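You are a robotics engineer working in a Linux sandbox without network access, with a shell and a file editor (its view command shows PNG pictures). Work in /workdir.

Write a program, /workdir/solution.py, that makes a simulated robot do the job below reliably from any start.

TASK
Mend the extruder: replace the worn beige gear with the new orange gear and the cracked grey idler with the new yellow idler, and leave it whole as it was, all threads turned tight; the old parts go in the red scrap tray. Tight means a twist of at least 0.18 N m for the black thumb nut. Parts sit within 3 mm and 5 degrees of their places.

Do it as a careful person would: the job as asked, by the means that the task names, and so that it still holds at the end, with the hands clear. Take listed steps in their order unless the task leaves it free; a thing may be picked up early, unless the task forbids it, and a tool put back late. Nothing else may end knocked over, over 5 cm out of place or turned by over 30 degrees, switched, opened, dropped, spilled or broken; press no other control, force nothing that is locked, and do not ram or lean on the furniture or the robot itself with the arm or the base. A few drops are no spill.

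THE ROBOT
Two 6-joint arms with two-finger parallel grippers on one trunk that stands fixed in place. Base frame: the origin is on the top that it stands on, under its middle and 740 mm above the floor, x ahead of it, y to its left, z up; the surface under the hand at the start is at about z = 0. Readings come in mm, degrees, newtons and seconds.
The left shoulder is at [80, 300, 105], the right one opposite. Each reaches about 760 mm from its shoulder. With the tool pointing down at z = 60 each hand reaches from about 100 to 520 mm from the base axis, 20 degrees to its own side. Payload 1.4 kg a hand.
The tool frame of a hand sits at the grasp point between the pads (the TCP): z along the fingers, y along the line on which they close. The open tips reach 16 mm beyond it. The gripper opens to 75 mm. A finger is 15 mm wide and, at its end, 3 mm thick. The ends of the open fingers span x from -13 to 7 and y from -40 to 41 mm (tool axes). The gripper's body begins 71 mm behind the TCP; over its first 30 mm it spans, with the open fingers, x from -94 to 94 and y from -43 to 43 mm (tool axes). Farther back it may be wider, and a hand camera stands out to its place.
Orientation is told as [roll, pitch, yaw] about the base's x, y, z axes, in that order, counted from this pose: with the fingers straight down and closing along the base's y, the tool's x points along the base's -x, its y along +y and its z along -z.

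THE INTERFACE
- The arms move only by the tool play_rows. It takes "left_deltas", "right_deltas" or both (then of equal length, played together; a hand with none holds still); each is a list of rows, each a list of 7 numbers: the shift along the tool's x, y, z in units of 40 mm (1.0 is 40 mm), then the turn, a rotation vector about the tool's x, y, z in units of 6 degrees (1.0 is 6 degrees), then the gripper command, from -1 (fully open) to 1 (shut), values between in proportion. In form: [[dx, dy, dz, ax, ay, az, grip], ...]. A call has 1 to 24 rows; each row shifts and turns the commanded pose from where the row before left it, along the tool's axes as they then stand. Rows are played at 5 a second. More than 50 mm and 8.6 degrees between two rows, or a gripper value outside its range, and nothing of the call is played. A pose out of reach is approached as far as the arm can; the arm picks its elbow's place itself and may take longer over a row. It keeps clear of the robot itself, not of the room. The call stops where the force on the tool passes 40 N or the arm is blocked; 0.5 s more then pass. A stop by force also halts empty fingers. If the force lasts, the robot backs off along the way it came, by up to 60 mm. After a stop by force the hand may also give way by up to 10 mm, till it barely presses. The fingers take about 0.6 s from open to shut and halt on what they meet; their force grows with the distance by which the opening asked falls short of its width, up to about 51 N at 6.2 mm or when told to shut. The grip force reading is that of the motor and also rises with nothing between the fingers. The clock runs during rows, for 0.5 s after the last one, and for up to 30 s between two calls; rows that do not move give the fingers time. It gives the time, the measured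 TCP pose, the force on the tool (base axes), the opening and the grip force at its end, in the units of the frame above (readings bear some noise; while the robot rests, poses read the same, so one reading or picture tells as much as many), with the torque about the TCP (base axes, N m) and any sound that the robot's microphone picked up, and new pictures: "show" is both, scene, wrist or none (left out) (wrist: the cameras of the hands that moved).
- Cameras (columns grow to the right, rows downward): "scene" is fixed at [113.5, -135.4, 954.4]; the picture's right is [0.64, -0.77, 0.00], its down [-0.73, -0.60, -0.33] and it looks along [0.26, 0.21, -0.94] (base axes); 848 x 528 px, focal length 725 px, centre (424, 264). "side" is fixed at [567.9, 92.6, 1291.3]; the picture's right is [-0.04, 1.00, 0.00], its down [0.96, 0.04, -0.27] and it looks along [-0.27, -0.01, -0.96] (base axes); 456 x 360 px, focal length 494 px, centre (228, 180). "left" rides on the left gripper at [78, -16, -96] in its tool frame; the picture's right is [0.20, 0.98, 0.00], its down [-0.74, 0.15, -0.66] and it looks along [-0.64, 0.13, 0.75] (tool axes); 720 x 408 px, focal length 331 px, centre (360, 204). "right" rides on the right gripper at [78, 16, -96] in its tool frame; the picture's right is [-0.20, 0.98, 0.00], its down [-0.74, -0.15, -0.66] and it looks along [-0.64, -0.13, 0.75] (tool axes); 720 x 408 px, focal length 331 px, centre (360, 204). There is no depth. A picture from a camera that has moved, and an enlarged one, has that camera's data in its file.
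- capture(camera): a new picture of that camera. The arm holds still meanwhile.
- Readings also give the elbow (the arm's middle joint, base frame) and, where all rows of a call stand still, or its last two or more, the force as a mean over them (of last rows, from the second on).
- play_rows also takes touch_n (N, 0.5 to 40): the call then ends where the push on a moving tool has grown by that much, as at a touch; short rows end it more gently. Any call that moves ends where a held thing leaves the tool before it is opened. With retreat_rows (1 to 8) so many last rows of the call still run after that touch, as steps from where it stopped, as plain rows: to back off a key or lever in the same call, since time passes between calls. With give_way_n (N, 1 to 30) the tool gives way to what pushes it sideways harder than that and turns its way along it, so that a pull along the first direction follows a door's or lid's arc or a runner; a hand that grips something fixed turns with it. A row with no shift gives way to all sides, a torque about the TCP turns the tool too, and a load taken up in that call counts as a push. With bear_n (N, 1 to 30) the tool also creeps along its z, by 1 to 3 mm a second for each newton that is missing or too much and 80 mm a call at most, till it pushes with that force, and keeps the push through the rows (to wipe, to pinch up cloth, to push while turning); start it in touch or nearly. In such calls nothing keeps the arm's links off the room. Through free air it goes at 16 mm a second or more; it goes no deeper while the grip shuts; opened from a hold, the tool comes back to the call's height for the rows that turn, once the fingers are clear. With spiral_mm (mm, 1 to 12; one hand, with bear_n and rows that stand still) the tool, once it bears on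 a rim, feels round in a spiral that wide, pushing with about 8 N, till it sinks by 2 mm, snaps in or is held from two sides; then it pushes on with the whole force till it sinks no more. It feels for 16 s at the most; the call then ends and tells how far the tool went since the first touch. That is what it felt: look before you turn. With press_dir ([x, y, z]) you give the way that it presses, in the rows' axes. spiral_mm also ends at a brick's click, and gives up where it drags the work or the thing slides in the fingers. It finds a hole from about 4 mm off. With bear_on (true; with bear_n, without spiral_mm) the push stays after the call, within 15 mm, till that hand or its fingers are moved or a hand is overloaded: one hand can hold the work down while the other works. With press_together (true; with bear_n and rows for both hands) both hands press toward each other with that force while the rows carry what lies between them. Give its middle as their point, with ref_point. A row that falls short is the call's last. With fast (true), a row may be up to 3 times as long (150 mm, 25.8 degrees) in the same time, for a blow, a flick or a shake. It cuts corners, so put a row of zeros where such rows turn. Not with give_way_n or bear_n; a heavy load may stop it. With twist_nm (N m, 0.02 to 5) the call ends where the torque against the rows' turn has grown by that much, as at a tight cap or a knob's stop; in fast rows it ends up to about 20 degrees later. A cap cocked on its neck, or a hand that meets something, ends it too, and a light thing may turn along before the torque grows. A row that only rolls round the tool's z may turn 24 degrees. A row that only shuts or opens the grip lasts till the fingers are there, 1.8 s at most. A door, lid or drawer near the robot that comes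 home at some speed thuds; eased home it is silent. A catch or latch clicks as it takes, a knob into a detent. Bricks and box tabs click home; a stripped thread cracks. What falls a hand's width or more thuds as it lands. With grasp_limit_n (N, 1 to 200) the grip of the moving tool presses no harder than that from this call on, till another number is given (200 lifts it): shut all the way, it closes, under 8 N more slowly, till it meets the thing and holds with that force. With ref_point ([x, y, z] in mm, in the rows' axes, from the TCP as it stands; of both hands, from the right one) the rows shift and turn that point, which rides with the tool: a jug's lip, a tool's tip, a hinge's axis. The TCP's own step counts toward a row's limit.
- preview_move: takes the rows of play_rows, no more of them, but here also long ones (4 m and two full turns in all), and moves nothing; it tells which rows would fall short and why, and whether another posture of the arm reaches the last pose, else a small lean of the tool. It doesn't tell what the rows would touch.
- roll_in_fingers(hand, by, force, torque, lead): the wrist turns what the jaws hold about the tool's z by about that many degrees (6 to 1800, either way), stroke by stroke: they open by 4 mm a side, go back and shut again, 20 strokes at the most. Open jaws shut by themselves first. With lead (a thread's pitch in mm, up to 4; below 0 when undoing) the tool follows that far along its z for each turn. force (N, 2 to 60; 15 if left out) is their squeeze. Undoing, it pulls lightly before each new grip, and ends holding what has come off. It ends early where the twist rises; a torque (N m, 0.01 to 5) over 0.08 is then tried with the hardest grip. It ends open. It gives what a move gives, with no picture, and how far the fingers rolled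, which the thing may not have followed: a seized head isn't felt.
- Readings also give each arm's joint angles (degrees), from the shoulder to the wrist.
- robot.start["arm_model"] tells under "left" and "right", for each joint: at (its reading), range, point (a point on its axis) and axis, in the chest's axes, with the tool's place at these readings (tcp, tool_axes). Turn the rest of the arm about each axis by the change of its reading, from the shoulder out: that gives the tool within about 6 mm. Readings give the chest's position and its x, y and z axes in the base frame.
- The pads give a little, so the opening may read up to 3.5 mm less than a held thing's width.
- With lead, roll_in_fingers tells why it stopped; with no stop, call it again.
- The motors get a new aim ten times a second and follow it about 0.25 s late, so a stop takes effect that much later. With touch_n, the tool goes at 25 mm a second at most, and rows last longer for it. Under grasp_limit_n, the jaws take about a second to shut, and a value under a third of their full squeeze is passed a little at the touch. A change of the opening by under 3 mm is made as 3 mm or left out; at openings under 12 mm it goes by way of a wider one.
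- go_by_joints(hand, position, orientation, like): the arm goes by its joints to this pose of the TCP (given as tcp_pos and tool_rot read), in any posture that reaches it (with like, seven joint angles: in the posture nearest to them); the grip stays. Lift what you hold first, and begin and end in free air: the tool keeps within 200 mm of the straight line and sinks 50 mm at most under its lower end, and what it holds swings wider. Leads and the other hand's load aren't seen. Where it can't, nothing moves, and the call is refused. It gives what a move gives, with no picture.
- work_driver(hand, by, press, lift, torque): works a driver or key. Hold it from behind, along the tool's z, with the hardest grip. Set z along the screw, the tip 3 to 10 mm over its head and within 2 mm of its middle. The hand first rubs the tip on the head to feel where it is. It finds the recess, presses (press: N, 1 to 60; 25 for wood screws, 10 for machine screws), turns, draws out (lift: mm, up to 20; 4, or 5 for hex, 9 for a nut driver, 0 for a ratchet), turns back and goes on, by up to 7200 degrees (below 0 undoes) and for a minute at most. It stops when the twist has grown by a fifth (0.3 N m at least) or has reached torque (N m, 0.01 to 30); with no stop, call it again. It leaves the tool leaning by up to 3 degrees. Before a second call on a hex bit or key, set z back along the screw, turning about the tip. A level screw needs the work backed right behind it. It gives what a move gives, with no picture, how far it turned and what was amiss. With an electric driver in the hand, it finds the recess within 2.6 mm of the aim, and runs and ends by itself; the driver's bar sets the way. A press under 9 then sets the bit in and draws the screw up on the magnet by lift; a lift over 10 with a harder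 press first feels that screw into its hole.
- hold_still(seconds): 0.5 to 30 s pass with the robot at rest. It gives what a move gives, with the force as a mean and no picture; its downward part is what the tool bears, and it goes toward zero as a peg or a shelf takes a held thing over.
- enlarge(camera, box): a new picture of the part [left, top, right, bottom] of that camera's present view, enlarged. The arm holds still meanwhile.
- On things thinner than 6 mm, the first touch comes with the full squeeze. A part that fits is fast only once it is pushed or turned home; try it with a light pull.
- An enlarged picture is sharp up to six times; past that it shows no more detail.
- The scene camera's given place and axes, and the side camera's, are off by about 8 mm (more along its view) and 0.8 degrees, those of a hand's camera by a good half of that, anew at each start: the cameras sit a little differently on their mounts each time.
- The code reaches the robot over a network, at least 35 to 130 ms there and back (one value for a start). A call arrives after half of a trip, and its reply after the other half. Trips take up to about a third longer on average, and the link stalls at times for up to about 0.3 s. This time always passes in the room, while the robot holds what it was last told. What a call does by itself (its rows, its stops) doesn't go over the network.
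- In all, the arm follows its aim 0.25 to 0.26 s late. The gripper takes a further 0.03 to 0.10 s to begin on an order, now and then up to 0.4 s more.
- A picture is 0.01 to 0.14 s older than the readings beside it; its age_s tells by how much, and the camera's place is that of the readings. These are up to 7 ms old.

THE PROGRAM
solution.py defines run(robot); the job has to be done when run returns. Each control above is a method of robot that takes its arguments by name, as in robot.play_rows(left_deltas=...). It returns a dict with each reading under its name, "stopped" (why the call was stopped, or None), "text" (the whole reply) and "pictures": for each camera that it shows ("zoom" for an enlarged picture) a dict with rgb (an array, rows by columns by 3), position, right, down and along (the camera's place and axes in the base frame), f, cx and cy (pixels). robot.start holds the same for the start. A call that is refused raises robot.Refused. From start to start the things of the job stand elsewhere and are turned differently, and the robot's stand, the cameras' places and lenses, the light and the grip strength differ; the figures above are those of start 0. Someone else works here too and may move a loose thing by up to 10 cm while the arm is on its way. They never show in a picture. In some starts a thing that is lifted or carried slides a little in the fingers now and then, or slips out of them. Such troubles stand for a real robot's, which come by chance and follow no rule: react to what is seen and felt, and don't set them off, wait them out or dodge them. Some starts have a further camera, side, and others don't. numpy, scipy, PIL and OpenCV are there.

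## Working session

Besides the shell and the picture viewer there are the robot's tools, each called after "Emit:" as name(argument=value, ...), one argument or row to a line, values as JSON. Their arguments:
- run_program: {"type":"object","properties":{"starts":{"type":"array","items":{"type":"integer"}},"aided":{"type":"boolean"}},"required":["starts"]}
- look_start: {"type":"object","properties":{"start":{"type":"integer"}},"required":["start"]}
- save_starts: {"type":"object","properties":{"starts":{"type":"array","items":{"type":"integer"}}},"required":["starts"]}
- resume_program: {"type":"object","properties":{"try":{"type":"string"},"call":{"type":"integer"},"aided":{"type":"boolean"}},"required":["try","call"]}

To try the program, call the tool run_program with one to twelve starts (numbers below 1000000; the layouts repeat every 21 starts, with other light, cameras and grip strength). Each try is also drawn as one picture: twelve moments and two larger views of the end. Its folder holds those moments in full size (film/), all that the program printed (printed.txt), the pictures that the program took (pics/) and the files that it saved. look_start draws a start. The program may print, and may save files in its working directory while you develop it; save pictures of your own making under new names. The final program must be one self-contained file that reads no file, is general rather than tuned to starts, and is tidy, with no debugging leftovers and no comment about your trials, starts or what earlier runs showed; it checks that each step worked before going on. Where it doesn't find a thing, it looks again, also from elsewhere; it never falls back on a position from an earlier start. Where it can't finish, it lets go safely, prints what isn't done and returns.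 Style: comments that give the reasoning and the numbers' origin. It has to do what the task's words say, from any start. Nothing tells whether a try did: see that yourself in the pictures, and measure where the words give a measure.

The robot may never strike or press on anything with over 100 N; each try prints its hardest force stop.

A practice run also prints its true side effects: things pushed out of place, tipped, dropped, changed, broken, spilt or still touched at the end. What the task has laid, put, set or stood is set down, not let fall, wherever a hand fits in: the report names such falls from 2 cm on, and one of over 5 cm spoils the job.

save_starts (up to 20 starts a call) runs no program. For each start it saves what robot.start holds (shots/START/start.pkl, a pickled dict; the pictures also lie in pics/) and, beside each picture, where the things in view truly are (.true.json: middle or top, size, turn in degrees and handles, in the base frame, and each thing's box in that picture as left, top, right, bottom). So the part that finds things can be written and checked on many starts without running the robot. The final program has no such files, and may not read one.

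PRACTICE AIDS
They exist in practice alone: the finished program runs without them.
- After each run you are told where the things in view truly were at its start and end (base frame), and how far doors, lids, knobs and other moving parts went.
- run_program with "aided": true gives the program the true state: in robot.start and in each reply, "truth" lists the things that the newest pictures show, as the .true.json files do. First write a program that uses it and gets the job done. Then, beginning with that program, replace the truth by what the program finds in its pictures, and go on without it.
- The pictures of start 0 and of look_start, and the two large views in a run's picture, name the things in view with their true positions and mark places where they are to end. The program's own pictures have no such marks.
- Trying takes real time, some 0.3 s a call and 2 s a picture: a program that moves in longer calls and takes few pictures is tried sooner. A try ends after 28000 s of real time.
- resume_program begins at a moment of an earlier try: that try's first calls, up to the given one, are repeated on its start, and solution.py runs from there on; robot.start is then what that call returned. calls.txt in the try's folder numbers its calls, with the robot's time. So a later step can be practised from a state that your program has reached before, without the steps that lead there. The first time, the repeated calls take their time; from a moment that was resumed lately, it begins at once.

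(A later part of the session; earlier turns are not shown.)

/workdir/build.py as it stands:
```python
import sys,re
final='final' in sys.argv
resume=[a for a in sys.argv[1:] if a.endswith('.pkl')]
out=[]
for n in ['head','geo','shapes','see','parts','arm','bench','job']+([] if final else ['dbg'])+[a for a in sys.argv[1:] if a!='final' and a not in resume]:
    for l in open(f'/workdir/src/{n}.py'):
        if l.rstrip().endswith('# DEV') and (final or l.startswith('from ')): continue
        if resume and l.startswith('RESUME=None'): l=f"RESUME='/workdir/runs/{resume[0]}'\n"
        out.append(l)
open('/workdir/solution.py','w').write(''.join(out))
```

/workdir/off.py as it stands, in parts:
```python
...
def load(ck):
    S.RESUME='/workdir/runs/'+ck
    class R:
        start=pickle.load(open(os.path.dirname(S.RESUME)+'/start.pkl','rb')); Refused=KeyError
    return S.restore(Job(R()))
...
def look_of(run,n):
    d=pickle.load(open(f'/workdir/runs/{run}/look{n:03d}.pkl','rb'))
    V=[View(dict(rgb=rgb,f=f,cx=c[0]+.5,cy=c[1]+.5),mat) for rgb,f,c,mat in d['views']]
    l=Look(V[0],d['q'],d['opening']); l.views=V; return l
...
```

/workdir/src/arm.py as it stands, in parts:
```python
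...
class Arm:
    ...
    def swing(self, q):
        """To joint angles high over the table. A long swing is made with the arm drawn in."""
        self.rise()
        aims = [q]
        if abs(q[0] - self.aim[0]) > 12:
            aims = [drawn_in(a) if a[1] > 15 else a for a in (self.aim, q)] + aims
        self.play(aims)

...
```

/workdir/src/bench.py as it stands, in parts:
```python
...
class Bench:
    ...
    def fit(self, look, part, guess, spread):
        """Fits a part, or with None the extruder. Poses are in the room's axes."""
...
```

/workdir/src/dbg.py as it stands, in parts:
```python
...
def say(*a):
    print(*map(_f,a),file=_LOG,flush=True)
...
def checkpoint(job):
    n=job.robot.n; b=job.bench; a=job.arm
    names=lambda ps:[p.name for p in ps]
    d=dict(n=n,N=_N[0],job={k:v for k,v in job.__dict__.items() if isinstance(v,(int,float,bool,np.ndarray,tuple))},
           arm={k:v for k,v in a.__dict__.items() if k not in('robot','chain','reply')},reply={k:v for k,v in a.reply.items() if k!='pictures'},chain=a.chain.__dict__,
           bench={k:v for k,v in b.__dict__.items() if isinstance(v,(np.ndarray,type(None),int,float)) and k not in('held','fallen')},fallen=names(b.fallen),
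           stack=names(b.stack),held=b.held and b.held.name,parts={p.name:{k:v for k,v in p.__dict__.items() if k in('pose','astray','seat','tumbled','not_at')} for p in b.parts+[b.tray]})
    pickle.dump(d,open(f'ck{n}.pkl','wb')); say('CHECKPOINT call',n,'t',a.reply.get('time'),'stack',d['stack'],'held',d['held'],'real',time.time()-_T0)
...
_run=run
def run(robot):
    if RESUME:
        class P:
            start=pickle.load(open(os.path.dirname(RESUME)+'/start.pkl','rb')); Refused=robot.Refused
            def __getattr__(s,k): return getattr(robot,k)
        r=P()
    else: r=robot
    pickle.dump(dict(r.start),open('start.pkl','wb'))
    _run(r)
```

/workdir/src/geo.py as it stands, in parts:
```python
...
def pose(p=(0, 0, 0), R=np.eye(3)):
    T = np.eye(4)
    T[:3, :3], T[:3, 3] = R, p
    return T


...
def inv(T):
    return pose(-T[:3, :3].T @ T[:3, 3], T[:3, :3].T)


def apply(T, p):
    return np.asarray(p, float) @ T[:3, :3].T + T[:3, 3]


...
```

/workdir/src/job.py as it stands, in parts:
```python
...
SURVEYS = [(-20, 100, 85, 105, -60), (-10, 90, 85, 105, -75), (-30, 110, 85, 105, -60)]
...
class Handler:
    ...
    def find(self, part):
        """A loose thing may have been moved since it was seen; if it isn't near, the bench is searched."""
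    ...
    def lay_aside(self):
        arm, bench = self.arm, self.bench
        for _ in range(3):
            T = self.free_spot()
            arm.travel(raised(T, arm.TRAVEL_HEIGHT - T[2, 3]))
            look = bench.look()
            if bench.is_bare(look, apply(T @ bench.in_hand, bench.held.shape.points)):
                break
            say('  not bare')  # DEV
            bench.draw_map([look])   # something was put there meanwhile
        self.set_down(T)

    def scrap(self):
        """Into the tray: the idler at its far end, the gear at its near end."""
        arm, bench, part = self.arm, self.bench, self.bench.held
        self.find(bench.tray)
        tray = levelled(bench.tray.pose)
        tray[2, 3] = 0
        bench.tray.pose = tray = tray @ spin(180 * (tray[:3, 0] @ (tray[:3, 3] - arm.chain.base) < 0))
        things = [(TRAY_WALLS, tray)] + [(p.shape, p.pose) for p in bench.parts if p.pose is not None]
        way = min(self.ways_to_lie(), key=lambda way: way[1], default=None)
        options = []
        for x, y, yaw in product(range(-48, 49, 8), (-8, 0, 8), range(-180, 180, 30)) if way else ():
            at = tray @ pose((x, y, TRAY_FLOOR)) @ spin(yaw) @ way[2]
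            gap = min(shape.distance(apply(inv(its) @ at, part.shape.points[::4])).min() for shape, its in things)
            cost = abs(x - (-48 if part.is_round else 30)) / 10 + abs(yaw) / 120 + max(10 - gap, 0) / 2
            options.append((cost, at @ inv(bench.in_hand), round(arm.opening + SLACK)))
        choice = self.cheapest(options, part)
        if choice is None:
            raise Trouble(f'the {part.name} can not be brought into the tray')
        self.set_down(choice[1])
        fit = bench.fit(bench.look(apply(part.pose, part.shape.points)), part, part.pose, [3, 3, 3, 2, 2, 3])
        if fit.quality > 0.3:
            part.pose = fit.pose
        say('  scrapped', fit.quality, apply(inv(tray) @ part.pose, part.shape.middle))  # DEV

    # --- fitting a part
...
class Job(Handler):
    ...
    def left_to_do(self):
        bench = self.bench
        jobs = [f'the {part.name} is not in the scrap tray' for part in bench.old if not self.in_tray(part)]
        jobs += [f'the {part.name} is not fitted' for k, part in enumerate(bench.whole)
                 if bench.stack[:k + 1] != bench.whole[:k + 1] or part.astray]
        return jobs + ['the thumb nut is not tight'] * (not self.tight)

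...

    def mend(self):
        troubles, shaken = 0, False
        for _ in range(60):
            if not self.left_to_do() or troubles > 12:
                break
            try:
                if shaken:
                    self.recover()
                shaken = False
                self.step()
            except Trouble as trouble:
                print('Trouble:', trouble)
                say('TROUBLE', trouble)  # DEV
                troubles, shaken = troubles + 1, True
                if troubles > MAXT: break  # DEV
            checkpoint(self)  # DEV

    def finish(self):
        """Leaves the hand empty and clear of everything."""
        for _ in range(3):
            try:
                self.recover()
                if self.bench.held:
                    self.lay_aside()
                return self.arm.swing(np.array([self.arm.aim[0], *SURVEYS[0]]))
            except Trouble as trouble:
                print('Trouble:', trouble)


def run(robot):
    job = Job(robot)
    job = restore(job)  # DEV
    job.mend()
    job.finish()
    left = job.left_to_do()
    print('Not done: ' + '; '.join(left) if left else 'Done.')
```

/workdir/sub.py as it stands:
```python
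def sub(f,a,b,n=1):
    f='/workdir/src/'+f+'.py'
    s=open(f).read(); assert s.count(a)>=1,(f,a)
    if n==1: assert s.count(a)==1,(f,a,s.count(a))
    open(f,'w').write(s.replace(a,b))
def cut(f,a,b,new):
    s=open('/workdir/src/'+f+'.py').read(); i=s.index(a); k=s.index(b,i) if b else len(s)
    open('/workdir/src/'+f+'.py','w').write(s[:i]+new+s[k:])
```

```bash
cd /workdir && cat > t8.py <<'E'
from off import *
import re
for run in sorted(glob.glob('/workdir/runs/035_*')):
    run=run.split('/')[-1]; L=open(f'/workdir/runs/{run}/log.txt').read().split('\n')
    for i,l in enumerate(L):
        if 'scrapped' in l:
            n=int([x for x in L[:i] if x.startswith('LOOK')][-1].split()[1]); ck=int([x for x in L[i:] if x.startswith('CHECKPOINT')][0].split()[2])
            j=load(f'{run}/ck{ck}.pkl'); b=j.bench; look=look_of(run,n); out=[]
            for sh in ((0,0,0),(30,0,0),(0,30,0),(-60,40,0)):
                f=b.fit(look,b.tray,pose(sh)@b.tray.pose,[3,3,3,1,1,3]); out.append(f'q {f.quality:.2f} n {f.samples} m {f.match:.2f}')
            print(run,n,' | '.join(out))
E
python3 t8.py
```

```text
035_start20 20 q 0.65 n 129 m 0.81 | q 0.35 n 130 m 0.68 | q 0.48 n 92 m 0.57 | q 0.08 n 62 m 0.47
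035_start20 24 q 0.74 n 137 m 0.65 | q 0.30 n 170 m 0.61 | q 0.41 n 87 m 0.49 | q 0.05 n 76 m 0.33
035_start29 20 q 0.83 n 93 m 0.86 | q 0.33 n 105 m 0.72 | q 0.66 n 71 m 0.78 | q 0.04 n 52 m 0.75
035_start29 24 q 0.65 n 146 m 0.61 | q 0.29 n 169 m 0.59 | q 0.47 n 120 m 0.42 | q 0.02 n 76 m 0.20
035_start33 20 q 0.52 n 126 m 0.82 | q 0.33 n 124 m 0.65 | q 0.32 n 75 m 0.58 | q 0.06 n 54 m 0.58
035_start33 24 q 0.65 n 145 m 0.59 | q 0.32 n 156 m 0.57 | q 0.43 n 120 m 0.40 | q 0.02 n 71 m 0.19
035_start34 26 q 0.63 n 126 m 0.79 | q 0.29 n 126 m 0.66 | q 0.53 n 97 m 0.60 | q 0.09 n 60 m 0.49
035_start34 30 q 0.71 n 125 m 0.63 | q 0.48 n 125 m 0.54 | q 0.13 n 132 m 0.29 | q 0.04 n 73 m 0.15
035_start37 20 q 0.71 n 120 m 0.82 | q 0.34 n 129 m 0.69 | q 0.49 n 77 m 0.64 | q 0.06 n 56 m 0.59
035_start37 24 q 0.79 n 97 m 0.68 | q 0.41 n 121 m 0.58 | q 0.15 n 119 m 0.46 | q 0.04 n 120 m 0.27
035_start39 20 q 0.70 n 105 m 0.86 | q 0.41 n 122 m 0.72 | q 0.37 n 56 m 0.70 | q 0.07 n 54 m 0.73
035_start39 24 q 0.91 n 102 m 0.69 | q 0.43 n 125 m 0.64 | q 0.45 n 71 m 0.60 | q 0.07 n 69 m 0.44
```

```bash
cd /workdir && python3 - <<'E'
from sub import sub, cut
sub('job',"""        say('  scrapped', fit.quality, apply(inv(tray) @ part.pose, part.shape.middle))  # DEV
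""","""        self.find(bench.tray)   # it may have been moved meanwhile
        say('  scrapped', fit.quality, apply(inv(bench.tray.pose) @ part.pose, part.shape.middle))  # DEV
""")
cut('job',"    def mend(self):","    def finish(self):",'''    def attempt(self, *actions):
        """Tells whether the actions went through. A picture that can't be worked out is trouble like any other."""
        try:
            for action in actions:
                action()
            return True
        except (Trouble, self.robot.Refused, ArithmeticError, ValueError) as trouble:
            print('Trouble:', trouble)
            say('TROUBLE', trouble, '' if isinstance(trouble, Trouble) else __import__('traceback').format_exc())  # DEV
            return False

    def mend(self):
        """Steps on till all is done, or till twelve troubles have come with no new state of things between them."""
        states, troubles, well = set(), 0, True
        for _ in range(120):   # the job as such takes 20 steps
            state = (*self.bench.stack, *self.left_to_do())
            if state not in states:
                states.add(state)
                troubles = 0
            if not self.left_to_do() or troubles >= 12:
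                return
            well = self.attempt(self.step) if well else self.attempt(self.recover, self.step)
            troubles += not well
            checkpoint(self)  # DEV

''')
cut('job',"    def finish(self):","def run(robot):",'''    def retire(self):
        """Leaves the hand empty and clear of everything."""
        if self.bench.held:
            self.lay_aside()
        self.arm.swing(np.array([self.arm.aim[0], *SURVEYS[0]]))


''')
sub('job',"    job.finish()\n","""    for _ in range(3):
        if job.attempt(job.recover, job.retire):
            break
""")
E
sed -i '/^MAXT=/d' src/dbg.py; python3 build.py && python3 -c "import solution" && rm -f log.txt && tail -22 src/job.py
```

```text
            if not self.left_to_do() or troubles >= 12:
                return
            well = self.attempt(self.step) if well else self.attempt(self.recover, self.step)
            troubles += not well
            checkpoint(self)  # DEV

    def retire(self):
        """Leaves the hand empty and clear of everything."""
        if self.bench.held:
            self.lay_aside()
        self.arm.swing(np.array([self.arm.aim[0], *SURVEYS[0]]))


def run(robot):
    job = Job(robot)
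    job = restore(job)  # DEV
    job.mend()
    for _ in range(3):
        if job.attempt(job.recover, job.retire):
            break
    left = job.left_to_do()
    print('Not done: ' + '; '.join(left) if left else 'Done.')
```

Emit:
run_program(
  starts=[21,22,23,24,25,26,27,28,30,31,32,35],
)

```text
start 21: the program ran to its end; ended at 851 s after 521 calls; force stops 0; side effects: none; picture: runs/036_start21/film.png
truly, at the start (base frame, mm): orange gear middle [329.0, 250.0, 24.0], turned 66.0 degrees; yellow idler middle [376.0, 65.0, 6.0], turned 178.0 degrees; extruder cover middle [280.0, 70.0, 84.0], turned -90.0 degrees; black thumb nut middle [280.0, 80.0, 94.0], turned -90.0 degrees; worn beige gear middle [280.0, 80.0, 67.0], turned -90.0 degrees; cracked grey idler middle [280.0, 105.0, 73.0], turned -90.0 degrees; red scrap tray top [295.0, -78.0, 4.0], turned -90.0 degrees; stepper driver middle [340.0, -228.0, 18.0], turned -90.0 degrees; fan bridge middle [425.0, -380.0, 23.0], turned -90.0 degrees; bridge rest middle [425.0, -380.0, 6.0], turned -90.0 degrees; spares board middle [291.0, 244.0, 11.0], turned -95.0 degrees; stepper driver middle [290.0, -228.0, 18.0], turned -90.0 degrees; stepper driver middle [340.0, -176.0, 18.0], turned -90.0 degrees; driver holder middle [290.0, -202.0, 6.0], turned -90.0 degrees; stepper driver middle [290.0, -176.0, 18.0], turned -90.0 degrees; controller leaflet middle [579.0, -380.0, 133.0], turned -90.0 degrees
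truly, at the end (base frame, mm): orange gear middle [280.0, 80.0, 67.0], turned -121.0 degrees; yellow idler middle [280.0, 105.0, 73.0], turned -90.0 degrees; extruder cover middle [280.0, 70.0, 84.0], turned -90.0 degrees; black thumb nut middle [280.0, 80.0, 94.0], turned 89.0 degrees; worn beige gear middle [250.0, -87.0, 23.0], turned 24.0 degrees; cracked grey idler middle [297.0, -70.0, 10.0], turned -91.0 degrees; red scrap tray top [295.0, -78.0, 4.0], turned -90.0 degrees; stepper driver middle [340.0, -228.0, 18.0], turned -90.0 degrees; fan bridge middle [425.0, -380.0, 23.0], turned -90.0 degrees; bridge rest middle [425.0, -380.0, 6.0], turned -90.0 degrees; stepper driver middle [290.0, -228.0, 18.0], turned -90.0 degrees; stepper driver middle [340.0, -176.0, 18.0], turned -90.0 degrees; driver holder middle [290.0, -202.0, 6.0], turned -90.0 degrees; stepper driver middle [290.0, -176.0, 18.0], turned -90.0 degrees; controller leaflet middle [579.0, -380.0, 133.0], turned -90.0 degrees; steel thumb nut middle [235.0, -228.0, 13.0], turned -90.0 degrees
truly, parts that move: motor pinion turns from 0 (shut) to 360 (open) degrees: 0 at the start, 0 to 0 on the way, 0 at the end
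Done.

start 22: the program ran to its end; ended at 870 s after 532 calls; force stops 0; side effects: none; picture: runs/036_start22/film.png
truly, at the start (base frame, mm): orange gear middle [411.0, 230.0, 19.0], turned 24.0 degrees; yellow idler middle [378.0, 127.0, 6.0], turned 62.0 degrees; extruder cover middle [280.0, 120.0, 84.0], turned -90.0 degrees; black thumb nut middle [280.0, 130.0, 94.0], turned -90.0 degrees; worn beige gear middle [280.0, 130.0, 67.0], turned -90.0 degrees; cracked grey idler middle [280.0, 155.0, 73.0], turned -90.0 degrees; red scrap tray top [295.0, -28.0, 4.0], turned -90.0 degrees; fan bridge middle [425.0, -330.0, 23.0], turned -90.0 degrees; bridge rest middle [425.0, -330.0, 6.0], turned -90.0 degrees; spares board middle [312.0, 252.0, 11.0], turned -91.0 degrees; stepper driver middle [340.0, -178.0, 18.0], turned -90.0 degrees; controller leaflet middle [579.0, -330.0, 133.0], turned -90.0 degrees; stepper driver middle [290.0, -178.0, 18.0], turned -90.0 degrees; stepper driver middle [340.0, -126.0, 18.0], turned -90.0 degrees; driver holder middle [290.0, -152.0, 6.0], turned -90.0 degrees; stepper driver middle [290.0, -126.0, 18.0], turned -90.0 degrees
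truly, at the end (base frame, mm): orange gear middle [280.0, 130.0, 67.0], turned -58.0 degrees; yellow idler middle [280.0, 155.0, 73.0], turned -90.0 degrees; extruder cover middle [280.0, 120.0, 84.0], turned -90.0 degrees; black thumb nut middle [280.0, 130.0, 95.0], turned -122.0 degrees; worn beige gear middle [256.0, -28.0, 16.0], turned -84.0 degrees; cracked grey idler middle [320.0, -29.0, 10.0], turned -90.0 degrees; red scrap tray top [295.0, -28.0, 4.0], turned -90.0 degrees; fan bridge middle [425.0, -330.0, 23.0], turned -90.0 degrees; bridge rest middle [425.0, -330.0, 6.0], turned -90.0 degrees; stepper driver middle [340.0, -178.0, 18.0], turned -90.0 degrees; controller leaflet middle [579.0, -330.0, 133.0], turned -90.0 degrees; stepper driver middle [290.0, -178.0, 18.0], turned -90.0 degrees; stepper driver middle [340.0, -126.0, 18.0], turned -90.0 degrees; driver holder middle [290.0, -152.0, 6.0], turned -90.0 degrees; motor pinion middle [280.0, 95.0, 60.0], turned to 0.0 degrees (shut 0.0, open 360.0); stepper driver middle [290.0, -126.0, 18.0], turned -90.0 degrees
truly, parts that move: motor pinion turns from 0 (shut) to 360 (open) degrees: 0 at the start, 0 to 0 on the way, 0 at the end
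Done.

start 23: the program ran to its end; ended at 843 s after 524 calls; force stops 1, the hardest at 40 N; side effects: none; picture: runs/036_start23/film.png
truly, at the start (base frame, mm): orange gear middle [385.0, 367.0, 12.0], turned 142.0 degrees; yellow idler middle [167.0, 200.0, 6.0], turned 19.0 degrees; extruder cover middle [280.0, 120.0, 84.0], turned -90.0 degrees; black thumb nut middle [280.0, 130.0, 94.0], turned -90.0 degrees; worn beige gear middle [280.0, 130.0, 67.0], turned -90.0 degrees; cracked grey idler middle [280.0, 155.0, 73.0], turned -90.0 degrees; red scrap tray top [295.0, -28.0, 4.0], turned -90.0 degrees; fan bridge middle [425.0, -330.0, 23.0], turned -90.0 degrees; bridge rest middle [425.0, -330.0, 6.0], turned -90.0 degrees; spares board middle [295.0, 280.0, 11.0], turned -90.0 degrees; stepper driver middle [340.0, -178.0, 18.0], turned -90.0 degrees; controller leaflet middle [579.0, -330.0, 133.0], turned -90.0 degrees; stepper driver middle [290.0, -178.0, 18.0], turned -90.0 degrees; stepper driver middle [340.0, -126.0, 18.0], turned -90.0 degrees; driver holder middle [290.0, -152.0, 6.0], turned -90.0 degrees; stepper driver middle [290.0, -126.0, 18.0], turned -90.0 degrees
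truly, at the end (base frame, mm): orange gear middle [280.0, 130.0, 67.0], turned 132.0 degrees; yellow idler middle [280.0, 155.0, 73.0], turned -90.0 degrees; extruder cover middle [281.0, 120.0, 84.0], turned -89.0 degrees; black thumb nut middle [280.0, 130.0, 95.0], turned -93.0 degrees; worn beige gear middle [256.0, -35.0, 16.0], turned -96.0 degrees; cracked grey idler middle [320.0, -20.0, 10.0], turned -92.0 degrees; red scrap tray top [295.0, -28.0, 4.0], turned -90.0 degrees; fan bridge middle [425.0, -330.0, 23.0], turned -90.0 degrees; bridge rest middle [425.0, -330.0, 6.0], turned -90.0 degrees; stepper driver middle [340.0, -178.0, 18.0], turned -90.0 degrees; controller leaflet middle [579.0, -330.0, 133.0], turned -90.0 degrees; stepper driver middle [290.0, -178.0, 18.0], turned -90.0 degrees; stepper driver middle [340.0, -126.0, 18.0], turned -90.0 degrees; driver holder middle [290.0, -152.0, 6.0], turned -90.0 degrees; stepper driver middle [290.0, -126.0, 18.0], turned -90.0 degrees; motor pinion middle [280.0, 95.0, 60.0], turned to 0.0 degrees (shut 0.0, open 360.0)
truly, parts that move: motor pinion turns from 0 (shut) to 360 (open) degrees: 0 at the start, 0 to 0 on the way, 0 at the end
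Trouble: the arm was stopped (stopped in row 1 (left hand): the force on the tool passed its limit at 40 N (the readings are from after the stop); the commanded pose is now the measured one)
Done.

start 24: the program ran to its end; ended at 865 s after 530 calls; force stops 0; side effects: none; picture: runs/036_start24/film.png
truly, at the start (base frame, mm): orange gear middle [164.0, 465.0, 12.0], turned 23.0 degrees; yellow idler middle [370.0, 591.0, 6.0], turned 160.0 degrees; extruder cover middle [280.0, 320.0, 84.0], turned -90.0 degrees; black thumb nut middle [280.0, 330.0, 94.0], turned -90.0 degrees; worn beige gear middle [280.0, 330.0, 67.0], turned -90.0 degrees; cracked grey idler middle [280.0, 355.0, 73.0], turned -90.0 degrees; red scrap tray top [295.0, 172.0, 4.0], turned -90.0 degrees; black terminal plug middle [354.0, -308.0, 18.0], turned -90.0 degrees; motor pinion middle [280.0, 295.0, 60.0], turned to 0.0 degrees (shut 0.0, open 360.0); green terminal plug middle [312.0, -282.0, 18.0], turned -90.0 degrees; orange terminal plug middle [312.0, -334.0, 18.0], turned -90.0 degrees; plug holder middle [290.0, -308.0, 8.0], turned -90.0 degrees; grey relay middle [268.0, -282.0, 23.0], turned -90.0 degrees; memory stick middle [268.0, -334.0, 28.0], turned -90.0 degrees; extruder leaflet middle [574.0, 381.0, 133.0], turned -76.0 degrees; red scrap tray middle [295.0, 172.0, 12.0], turned -90.0 degrees
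truly, at the end (base frame, mm): orange gear middle [280.0, 330.0, 67.0], turned -164.0 degrees; yellow idler middle [280.0, 355.0, 73.0], turned -90.0 degrees; extruder cover middle [280.0, 320.0, 84.0], turned -90.0 degrees; black thumb nut middle [280.0, 330.0, 95.0], turned 144.0 degrees; worn beige gear middle [244.0, 168.0, 16.0], turned -5.0 degrees; cracked grey idler middle [316.0, 172.0, 10.0], turned -90.0 degrees; red scrap tray top [295.0, 171.0, 4.0], turned -90.0 degrees; black terminal plug middle [354.0, -308.0, 18.0], turned -90.0 degrees; green terminal plug middle [312.0, -282.0, 18.0], turned -90.0 degrees; orange terminal plug middle [312.0, -334.0, 18.0], turned -90.0 degrees; plug holder middle [290.0, -308.0, 8.0], turned -90.0 degrees; grey relay middle [268.0, -282.0, 23.0], turned -90.0 degrees; memory stick middle [268.0, -334.0, 28.0], turned -90.0 degrees; fan bridge middle [425.0, -130.0, 23.0], turned -90.0 degrees; motor pinion middle [280.0, 295.0, 60.0], turned to 0.0 degrees (shut 0.0, open 360.0); red fuse middle [228.0, -282.0, 16.0], turned -90.0 degrees
truly, parts that move: motor pinion turns from 0 (shut) to 360 (open) degrees: 0 at the start, 0 to 0 on the way, 0 at the end
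Trouble: the cover is not where it was
Done.

start 25: the program ran to its end; ended at 996 s after 604 calls; force stops 0; side effects: none; picture: runs/036_start25/film.png
truly, at the start (base frame, mm): orange gear middle [363.0, 561.0, 16.0], turned 147.0 degrees; yellow idler middle [182.0, 473.0, 6.0], turned 32.0 degrees; extruder cover middle [280.0, 320.0, 84.0], turned -90.0 degrees; black thumb nut middle [280.0, 330.0, 94.0], turned -90.0 degrees; worn beige gear middle [280.0, 330.0, 67.0], turned -90.0 degrees; cracked grey idler middle [280.0, 355.0, 73.0], turned -90.0 degrees; red scrap tray top [295.0, 172.0, 4.0], turned -90.0 degrees; black terminal plug middle [354.0, -308.0, 18.0], turned -90.0 degrees; motor pinion middle [280.0, 295.0, 60.0], turned to 0.0 degrees (shut 0.0, open 360.0); green terminal plug middle [312.0, -282.0, 18.0], turned -90.0 degrees; orange terminal plug middle [312.0, -334.0, 18.0], turned -90.0 degrees; plug holder middle [290.0, -308.0, 8.0], turned -90.0 degrees; grey relay middle [268.0, -282.0, 23.0], turned -90.0 degrees; memory stick middle [268.0, -334.0, 28.0], turned -90.0 degrees; red scrap tray middle [295.0, 172.0, 12.0], turned -90.0 degrees; fan bridge middle [425.0, -130.0, 23.0], turned -90.0 degrees
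truly, at the end (base frame, mm): orange gear middle [280.0, 330.0, 67.0], turned -27.0 degrees; yellow idler middle [280.0, 355.0, 73.0], turned -90.0 degrees; extruder cover middle [280.0, 320.0, 84.0], turned -90.0 degrees; black thumb nut middle [280.0, 330.0, 95.0], turned 58.0 degrees; worn beige gear middle [245.0, 181.0, 16.0], turned -5.0 degrees; cracked grey idler middle [316.0, 173.0, 10.0], turned -90.0 degrees; red scrap tray top [295.0, 172.0, 4.0], turned -90.0 degrees; black terminal plug middle [354.0, -308.0, 18.0], turned -90.0 degrees; green terminal plug middle [312.0, -282.0, 18.0], turned -90.0 degrees; plug holder middle [290.0, -308.0, 8.0], turned -90.0 degrees; grey relay middle [268.0, -282.0, 23.0], turned -90.0 degrees; motor pinion middle [280.0, 295.0, 60.0], turned to 0.0 degrees (shut 0.0, open 360.0); fan bridge middle [425.0, -130.0, 23.0], turned -90.0 degrees; bridge rest middle [425.0, -130.0, 6.0], turned -90.0 degrees; controller leaflet middle [579.0, -130.0, 133.0], turned -90.0 degrees; spares board middle [358.0, 488.0, 11.0], turned -80.0 degrees
truly, parts that move: motor pinion turns from 0 (shut) to 360 (open) degrees: 0 at the start, 0 to 0 on the way, 0 at the end
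Trouble: it slipped out of the fingers
Trouble: the hand is held up by something
Done.

start 26: the program ran to its end; ended at 1986 s after 1123 calls; force stops 0; side effects: none; picture: runs/036_start26/film.png
truly, at the start (base frame, mm): orange gear middle [237.0, 359.0, 21.0], turned 38.0 degrees; yellow idler middle [199.0, 130.0, 6.0], turned 175.0 degrees; extruder cover middle [280.0, 120.0, 84.0], turned -90.0 degrees; black thumb nut middle [280.0, 130.0, 94.0], turned -90.0 degrees; worn beige gear middle [280.0, 130.0, 67.0], turned -90.0 degrees; cracked grey idler middle [280.0, 155.0, 73.0], turned -90.0 degrees; red scrap tray top [295.0, -28.0, 4.0], turned -90.0 degrees; fan bridge middle [425.0, -330.0, 23.0], turned -90.0 degrees; bridge rest middle [425.0, -330.0, 6.0], turned -90.0 degrees; spares board middle [304.0, 317.0, 11.0], turned -102.0 degrees; stepper driver middle [340.0, -178.0, 18.0], turned -90.0 degrees; controller leaflet middle [579.0, -330.0, 133.0], turned -90.0 degrees; stepper driver middle [290.0, -178.0, 18.0], turned -90.0 degrees; stepper driver middle [340.0, -126.0, 18.0], turned -90.0 degrees; driver holder middle [290.0, -152.0, 6.0], turned -90.0 degrees; stepper driver middle [290.0, -126.0, 18.0], turned -90.0 degrees
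truly, at the end (base frame, mm): orange gear middle [280.0, 130.0, 67.0], turned -122.0 degrees; yellow idler middle [280.0, 155.0, 73.0], turned -90.0 degrees; extruder cover middle [280.0, 120.0, 84.0], turned -89.0 degrees; black thumb nut middle [68.0, -25.0, 7.0], turned -76.0 degrees; worn beige gear middle [246.0, -27.0, 16.0], turned -5.0 degrees; cracked grey idler middle [318.0, -27.0, 10.0], turned -90.0 degrees; red scrap tray top [295.0, -28.0, 4.0], turned -90.0 degrees; fan bridge middle [425.0, -330.0, 23.0], turned -90.0 degrees; bridge rest middle [425.0, -330.0, 6.0], turned -90.0 degrees; stepper driver middle [340.0, -178.0, 18.0], turned -90.0 degrees; controller leaflet middle [579.0, -330.0, 133.0], turned -90.0 degrees; stepper driver middle [290.0, -178.0, 18.0], turned -90.0 degrees; motor pinion middle [280.0, 95.0, 60.0], turned to -0.0 degrees (shut 0.0, open 360.0); stepper driver middle [340.0, -126.0, 18.0], turned -90.0 degrees; driver holder middle [290.0, -152.0, 6.0], turned -90.0 degrees; stepper driver middle [290.0, -126.0, 18.0], turned -90.0 degrees
truly, parts that move: motor pinion turns from 0 (shut) to 360 (open) degrees: 0 at the start, 0 to 0 on the way, -0 at the end
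Trouble: it slipped out of the fingers
Trouble: there is no room to grasp the thumb nut
Trouble: there is no room to grasp the thumb nut
Trouble: the thumb nut was not found
Trouble: the thumb nut was not found
Trouble: the thumb nut was not found
Trouble: the thumb nut was not found
Trouble: the thumb nut was not found
Trouble: the thumb nut was not found
Trouble: the thumb nut was not found
Trouble: the thumb nut was not found
Trouble: the thumb nut was not found
Trouble: the thumb nut was not found
Trouble: the thumb nut was not found
Trouble: the thumb nut was not found
Trouble: the thumb nut was not found
Not done: the thumb nut is not fitted; the thumb nut is not tight

start 27: the program ran to its end; ended at 833 s after 502 calls; force stops 0; side effects: none; picture: runs/036_start27/film.png
truly, at the start (base frame, mm): orange gear middle [181.0, 498.0, 19.0], turned -18.0 degrees; yellow idler middle [419.0, 384.0, 6.0], turned 80.0 degrees; extruder cover middle [280.0, 320.0, 84.0], turned -90.0 degrees; black thumb nut middle [280.0, 330.0, 94.0], turned -90.0 degrees; worn beige gear middle [280.0, 330.0, 67.0], turned -90.0 degrees; cracked grey idler middle [280.0, 355.0, 73.0], turned -90.0 degrees; red scrap tray top [295.0, 172.0, 4.0], turned -90.0 degrees; black terminal plug middle [354.0, -308.0, 18.0], turned -90.0 degrees; motor pinion middle [280.0, 295.0, 60.0], turned to 0.0 degrees (shut 0.0, open 360.0); green terminal plug middle [312.0, -282.0, 18.0], turned -90.0 degrees; orange terminal plug middle [312.0, -334.0, 18.0], turned -90.0 degrees; plug holder middle [290.0, -308.0, 8.0], turned -90.0 degrees; grey relay middle [268.0, -282.0, 23.0], turned -90.0 degrees; memory stick middle [268.0, -334.0, 28.0], turned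 -90.0 degrees; red scrap tray middle [295.0, 172.0, 12.0], turned -90.0 degrees; fan bridge middle [425.0, -130.0, 23.0], turned -90.0 degrees
truly, at the end (base frame, mm): orange gear middle [280.0, 330.0, 67.0], turned -163.0 degrees; yellow idler middle [280.0, 355.0, 73.0], turned -90.0 degrees; extruder cover middle [280.0, 320.0, 84.0], turned -90.0 degrees; black thumb nut middle [280.0, 330.0, 95.0], turned -167.0 degrees; worn beige gear middle [245.0, 173.0, 16.0], turned -25.0 degrees; cracked grey idler middle [317.0, 165.0, 10.0], turned -91.0 degrees; red scrap tray top [295.0, 172.0, 4.0], turned -90.0 degrees; black terminal plug middle [354.0, -308.0, 18.0], turned -90.0 degrees; green terminal plug middle [312.0, -282.0, 18.0], turned -90.0 degrees; orange terminal plug middle [312.0, -334.0, 18.0], turned -90.0 degrees; plug holder middle [290.0, -308.0, 8.0], turned -90.0 degrees; grey relay middle [268.0, -282.0, 23.0], turned -90.0 degrees; memory stick middle [268.0, -334.0, 28.0], turned -90.0 degrees; motor pinion middle [280.0, 295.0, 60.0], turned to -0.6 degrees (shut 0.0, open 360.0); fan bridge middle [425.0, -130.0, 23.0], turned -90.0 degrees; red fuse middle [228.0, -282.0, 16.0], turned -90.0 degrees
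truly, parts that move: motor pinion turns from 0 (shut) to 360 (open) degrees: 0 at the start, -0.6 to 0 on the way, -0.6 at the end
Done.

start 28: the program ran to its end; ended at 861 s after 519 calls; force stops 0; side effects: none; picture: runs/036_start28/film.png
truly, at the start (base frame, mm): orange gear middle [280.0, 347.0, 18.0], turned 144.0 degrees; yellow idler middle [430.0, 313.0, 6.0], turned -9.0 degrees; extruder cover middle [280.0, 120.0, 84.0], turned -90.0 degrees; black thumb nut middle [280.0, 130.0, 94.0], turned -90.0 degrees; worn beige gear middle [280.0, 130.0, 67.0], turned -90.0 degrees; cracked grey idler middle [280.0, 155.0, 73.0], turned -90.0 degrees; red scrap tray top [295.0, -28.0, 4.0], turned -90.0 degrees; fan bridge middle [425.0, -330.0, 23.0], turned -90.0 degrees; bridge rest middle [425.0, -330.0, 6.0], turned -90.0 degrees; stepper driver middle [340.0, -178.0, 18.0], turned -90.0 degrees; spares board middle [263.0, 291.0, 11.0], turned -121.0 degrees; controller leaflet middle [579.0, -330.0, 133.0], turned -90.0 degrees; stepper driver middle [290.0, -178.0, 18.0], turned -90.0 degrees; stepper driver middle [340.0, -126.0, 18.0], turned -90.0 degrees; driver holder middle [290.0, -152.0, 6.0], turned -90.0 degrees; stepper driver middle [290.0, -126.0, 18.0], turned -90.0 degrees
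truly, at the end (base frame, mm): orange gear middle [280.0, 130.0, 67.0], turned -71.0 degrees; yellow idler middle [280.0, 155.0, 73.0], turned -90.0 degrees; extruder cover middle [280.0, 120.0, 84.0], turned -90.0 degrees; black thumb nut middle [280.0, 130.0, 95.0], turned -124.0 degrees; worn beige gear middle [248.0, -26.0, 16.0], turned -7.0 degrees; cracked grey idler middle [318.0, -20.0, 10.0], turned -91.0 degrees; red scrap tray top [295.0, -28.0, 4.0], turned -90.0 degrees; fan bridge middle [425.0, -330.0, 23.0], turned -90.0 degrees; bridge rest middle [425.0, -330.0, 6.0], turned -90.0 degrees; stepper driver middle [340.0, -178.0, 18.0], turned -90.0 degrees; controller leaflet middle [579.0, -330.0, 133.0], turned -90.0 degrees; stepper driver middle [290.0, -178.0, 18.0], turned -90.0 degrees; stepper driver middle [340.0, -126.0, 18.0], turned -90.0 degrees; driver holder middle [290.0, -152.0, 6.0], turned -90.0 degrees; motor pinion middle [280.0, 95.0, 60.0], turned to 1.1 degrees (shut 0.0, open 360.0); stepper driver middle [290.0, -126.0, 18.0], turned -90.0 degrees
truly, parts that move: motor pinion turns from 0 (shut) to 360 (open) degrees: 0 at the start, 0 to 1.1 on the way, 1.1 at the end
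Done.

start 30: the program ran to its end; ended at 844 s after 533 calls; force stops 0; side effects: none; picture: runs/036_start30/film.png
truly, at the start (base frame, mm): orange gear middle [323.0, 378.0, 12.0], turned 75.0 degrees; yellow idler middle [128.0, 164.0, 6.0], turned -61.0 degrees; extruder cover middle [280.0, 120.0, 84.0], turned -90.0 degrees; black thumb nut middle [280.0, 130.0, 94.0], turned -90.0 degrees; worn beige gear middle [280.0, 130.0, 67.0], turned -90.0 degrees; cracked grey idler middle [280.0, 155.0, 73.0], turned -90.0 degrees; red scrap tray top [295.0, -28.0, 4.0], turned -90.0 degrees; fan bridge middle [425.0, -330.0, 23.0], turned -90.0 degrees; bridge rest middle [425.0, -330.0, 6.0], turned -90.0 degrees; spares board middle [295.0, 280.0, 11.0], turned -90.0 degrees; stepper driver middle [340.0, -178.0, 18.0], turned -90.0 degrees; controller leaflet middle [579.0, -330.0, 133.0], turned -90.0 degrees; stepper driver middle [290.0, -178.0, 18.0], turned -90.0 degrees; extruder leaflet middle [592.0, 246.0, 133.0], turned -97.0 degrees; stepper driver middle [340.0, -126.0, 18.0], turned -90.0 degrees; driver holder middle [290.0, -152.0, 6.0], turned -90.0 degrees
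truly, at the end (base frame, mm): orange gear middle [280.0, 130.0, 67.0], turned 79.0 degrees; yellow idler middle [280.0, 155.0, 73.0], turned -90.0 degrees; extruder cover middle [280.0, 120.0, 84.0], turned -90.0 degrees; black thumb nut middle [280.0, 130.0, 95.0], turned -18.0 degrees; worn beige gear middle [254.0, -36.0, 16.0], turned -95.0 degrees; cracked grey idler middle [320.0, -22.0, 10.0], turned -91.0 degrees; red scrap tray top [295.0, -28.0, 4.0], turned -90.0 degrees; fan bridge middle [425.0, -330.0, 23.0], turned -90.0 degrees; bridge rest middle [425.0, -330.0, 6.0], turned -90.0 degrees; stepper driver middle [340.0, -178.0, 18.0], turned -90.0 degrees; controller leaflet middle [579.0, -330.0, 133.0], turned -90.0 degrees; stepper driver middle [290.0, -178.0, 18.0], turned -90.0 degrees; stepper driver middle [340.0, -126.0, 18.0], turned -90.0 degrees; driver holder middle [290.0, -152.0, 6.0], turned -90.0 degrees; stepper driver middle [290.0, -126.0, 18.0], turned -90.0 degrees; steel thumb nut middle [235.0, -178.0, 13.0], turned -90.0 degrees
truly, parts that move: motor pinion turns from 0 (shut) to 360 (open) degrees: 0 at the start, 0 to 0 on the way, 0 at the end
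Done.

start 31: the program ran to its end; ended at 1004 s after 623 calls; force stops 0; side effects: none; picture: runs/036_start31/film.png
truly, at the start (base frame, mm): orange gear middle [148.0, 130.0, 12.0], turned -5.0 degrees; yellow idler middle [420.0, 172.0, 6.0], turned 68.0 degrees; extruder cover middle [280.0, 120.0, 84.0], turned -90.0 degrees; black thumb nut middle [280.0, 130.0, 94.0], turned -90.0 degrees; worn beige gear middle [280.0, 130.0, 67.0], turned -90.0 degrees; cracked grey idler middle [280.0, 155.0, 73.0], turned -90.0 degrees; red scrap tray top [295.0, -28.0, 4.0], turned -90.0 degrees; fan bridge middle [425.0, -330.0, 23.0], turned -90.0 degrees; bridge rest middle [425.0, -330.0, 6.0], turned -90.0 degrees; stepper driver middle [340.0, -178.0, 18.0], turned -90.0 degrees; controller leaflet middle [579.0, -330.0, 133.0], turned -90.0 degrees; stepper driver middle [290.0, -178.0, 18.0], turned -90.0 degrees; stepper driver middle [340.0, -126.0, 18.0], turned -90.0 degrees; extruder leaflet middle [596.0, 214.0, 133.0], turned -85.0 degrees; spares board middle [226.0, 247.0, 11.0], turned -63.0 degrees; driver holder middle [290.0, -152.0, 6.0], turned -90.0 degrees
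truly, at the end (base frame, mm): orange gear middle [280.0, 130.0, 67.0], turned -39.0 degrees; yellow idler middle [280.0, 155.0, 73.0], turned -90.0 degrees; extruder cover middle [280.0, 120.0, 84.0], turned -90.0 degrees; black thumb nut middle [280.0, 130.0, 95.0], turned -53.0 degrees; worn beige gear middle [246.0, -31.0, 16.0], turned -4.0 degrees; cracked grey idler middle [317.0, -20.0, 10.0], turned -88.0 degrees; red scrap tray top [295.0, -28.0, 4.0], turned -90.0 degrees; fan bridge middle [425.0, -330.0, 23.0], turned -90.0 degrees; bridge rest middle [425.0, -330.0, 6.0], turned -90.0 degrees; stepper driver middle [340.0, -178.0, 18.0], turned -90.0 degrees; controller leaflet middle [579.0, -330.0, 133.0], turned -90.0 degrees; stepper driver middle [290.0, -178.0, 18.0], turned -90.0 degrees; stepper driver middle [340.0, -126.0, 18.0], turned -90.0 degrees; driver holder middle [290.0, -152.0, 6.0], turned -90.0 degrees; motor pinion middle [280.0, 95.0, 60.0], turned to 0.0 degrees (shut 0.0, open 360.0); stepper driver middle [290.0, -126.0, 18.0], turned -90.0 degrees
truly, parts that move: motor pinion turns from 0 (shut) to 360 (open) degrees: 0 at the start, 0 to 0 on the way, 0 at the end
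Trouble: it slipped out of the fingers
Done.

start 32: the program ran to its end; ended at 837 s after 532 calls; force stops 0; side effects: none; picture: runs/036_start32/film.png
truly, at the start (base frame, mm): orange gear middle [184.0, 184.0, 12.0], turned 14.0 degrees; yellow idler middle [365.0, 323.0, 11.0], turned 44.0 degrees; extruder cover middle [280.0, 120.0, 84.0], turned -90.0 degrees; black thumb nut middle [280.0, 130.0, 94.0], turned -90.0 degrees; worn beige gear middle [280.0, 130.0, 67.0], turned -90.0 degrees; cracked grey idler middle [280.0, 155.0, 73.0], turned -90.0 degrees; red scrap tray top [295.0, -28.0, 4.0], turned -90.0 degrees; fan bridge middle [425.0, -330.0, 23.0], turned -90.0 degrees; bridge rest middle [425.0, -330.0, 6.0], turned -90.0 degrees; stepper driver middle [340.0, -178.0, 18.0], turned -90.0 degrees; controller leaflet middle [579.0, -330.0, 133.0], turned -90.0 degrees; spares board middle [256.0, 317.0, 11.0], turned -87.0 degrees; stepper driver middle [290.0, -178.0, 18.0], turned -90.0 degrees; stepper driver middle [340.0, -126.0, 18.0], turned -90.0 degrees; driver holder middle [290.0, -152.0, 6.0], turned -90.0 degrees; extruder leaflet middle [603.0, 218.0, 133.0], turned -87.0 degrees
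truly, at the end (base frame, mm): orange gear middle [280.0, 130.0, 67.0], turned 15.0 degrees; yellow idler middle [280.0, 155.0, 73.0], turned -90.0 degrees; extruder cover middle [280.0, 120.0, 84.0], turned -89.0 degrees; black thumb nut middle [280.0, 130.0, 94.0], turned -165.0 degrees; worn beige gear middle [246.0, -31.0, 16.0], turned -5.0 degrees; cracked grey idler middle [319.0, -37.0, 10.0], turned -89.0 degrees; red scrap tray top [295.0, -29.0, 4.0], turned -90.0 degrees; fan bridge middle [425.0, -330.0, 23.0], turned -90.0 degrees; bridge rest middle [425.0, -330.0, 6.0], turned -90.0 degrees; stepper driver middle [340.0, -178.0, 18.0], turned -90.0 degrees; controller leaflet middle [579.0, -330.0, 133.0], turned -90.0 degrees; stepper driver middle [290.0, -178.0, 18.0], turned -90.0 degrees; stepper driver middle [340.0, -126.0, 18.0], turned -90.0 degrees; motor pinion middle [280.0, 95.0, 60.0], turned to 0.0 degrees (shut 0.0, open 360.0); driver holder middle [290.0, -152.0, 6.0], turned -90.0 degrees; stepper driver middle [290.0, -126.0, 18.0], turned -90.0 degrees
truly, parts that move: motor pinion turns from 0 (shut) to 360 (open) degrees: 0 at the start, 0 to 0 on the way, 0 at the end
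Done.

start 35: the program ran to its end; ended at 864 s after 552 calls; force stops 0; side effects: none; picture: runs/036_start35/film.png
truly, at the start (base frame, mm): orange gear middle [162.0, 228.0, 12.0], turned 31.0 degrees; yellow idler middle [330.0, 397.0, 6.0], turned -84.0 degrees; extruder cover middle [280.0, 120.0, 84.0], turned -90.0 degrees; black thumb nut middle [280.0, 130.0, 94.0], turned -90.0 degrees; worn beige gear middle [280.0, 130.0, 67.0], turned -90.0 degrees; cracked grey idler middle [280.0, 155.0, 73.0], turned -90.0 degrees; red scrap tray top [295.0, -28.0, 4.0], turned -90.0 degrees; fan bridge middle [425.0, -330.0, 23.0], turned -90.0 degrees; bridge rest middle [425.0, -330.0, 6.0], turned -90.0 degrees; spares board middle [295.0, 280.0, 11.0], turned -90.0 degrees; stepper driver middle [340.0, -178.0, 18.0], turned -90.0 degrees; controller leaflet middle [579.0, -330.0, 133.0], turned -90.0 degrees; stepper driver middle [290.0, -178.0, 18.0], turned -90.0 degrees; stepper driver middle [340.0, -126.0, 18.0], turned -90.0 degrees; driver holder middle [290.0, -152.0, 6.0], turned -90.0 degrees; extruder leaflet middle [578.0, 157.0, 133.0], turned -91.0 degrees
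truly, at the end (base frame, mm): orange gear middle [280.0, 130.0, 67.0], turned -91.0 degrees; yellow idler middle [280.0, 155.0, 73.0], turned -90.0 degrees; extruder cover middle [280.0, 120.0, 84.0], turned -90.0 degrees; black thumb nut middle [280.0, 130.0, 95.0], turned 101.0 degrees; worn beige gear middle [245.0, -28.0, 16.0], turned 5.0 degrees; cracked grey idler middle [318.0, -23.0, 10.0], turned -92.0 degrees; red scrap tray top [295.0, -28.0, 4.0], turned -90.0 degrees; fan bridge middle [425.0, -330.0, 23.0], turned -90.0 degrees; bridge rest middle [425.0, -330.0, 6.0], turned -90.0 degrees; stepper driver middle [340.0, -178.0, 18.0], turned -90.0 degrees; controller leaflet middle [579.0, -330.0, 133.0], turned -90.0 degrees; stepper driver middle [290.0, -178.0, 18.0], turned -90.0 degrees; stepper driver middle [340.0, -126.0, 18.0], turned -90.0 degrees; driver holder middle [290.0, -152.0, 6.0], turned -90.0 degrees; motor pinion middle [280.0, 95.0, 60.0], turned to -0.9 degrees (shut 0.0, open 360.0); stepper driver middle [290.0, -126.0, 18.0], turned -90.0 degrees
truly, parts that move: motor pinion turns from 0 (shut) to 360 (open) degrees: 0 at the start, -1.3 to 0 on the way, -0.9 at the end
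Trouble: it slipped out of the fingers
Done.
```

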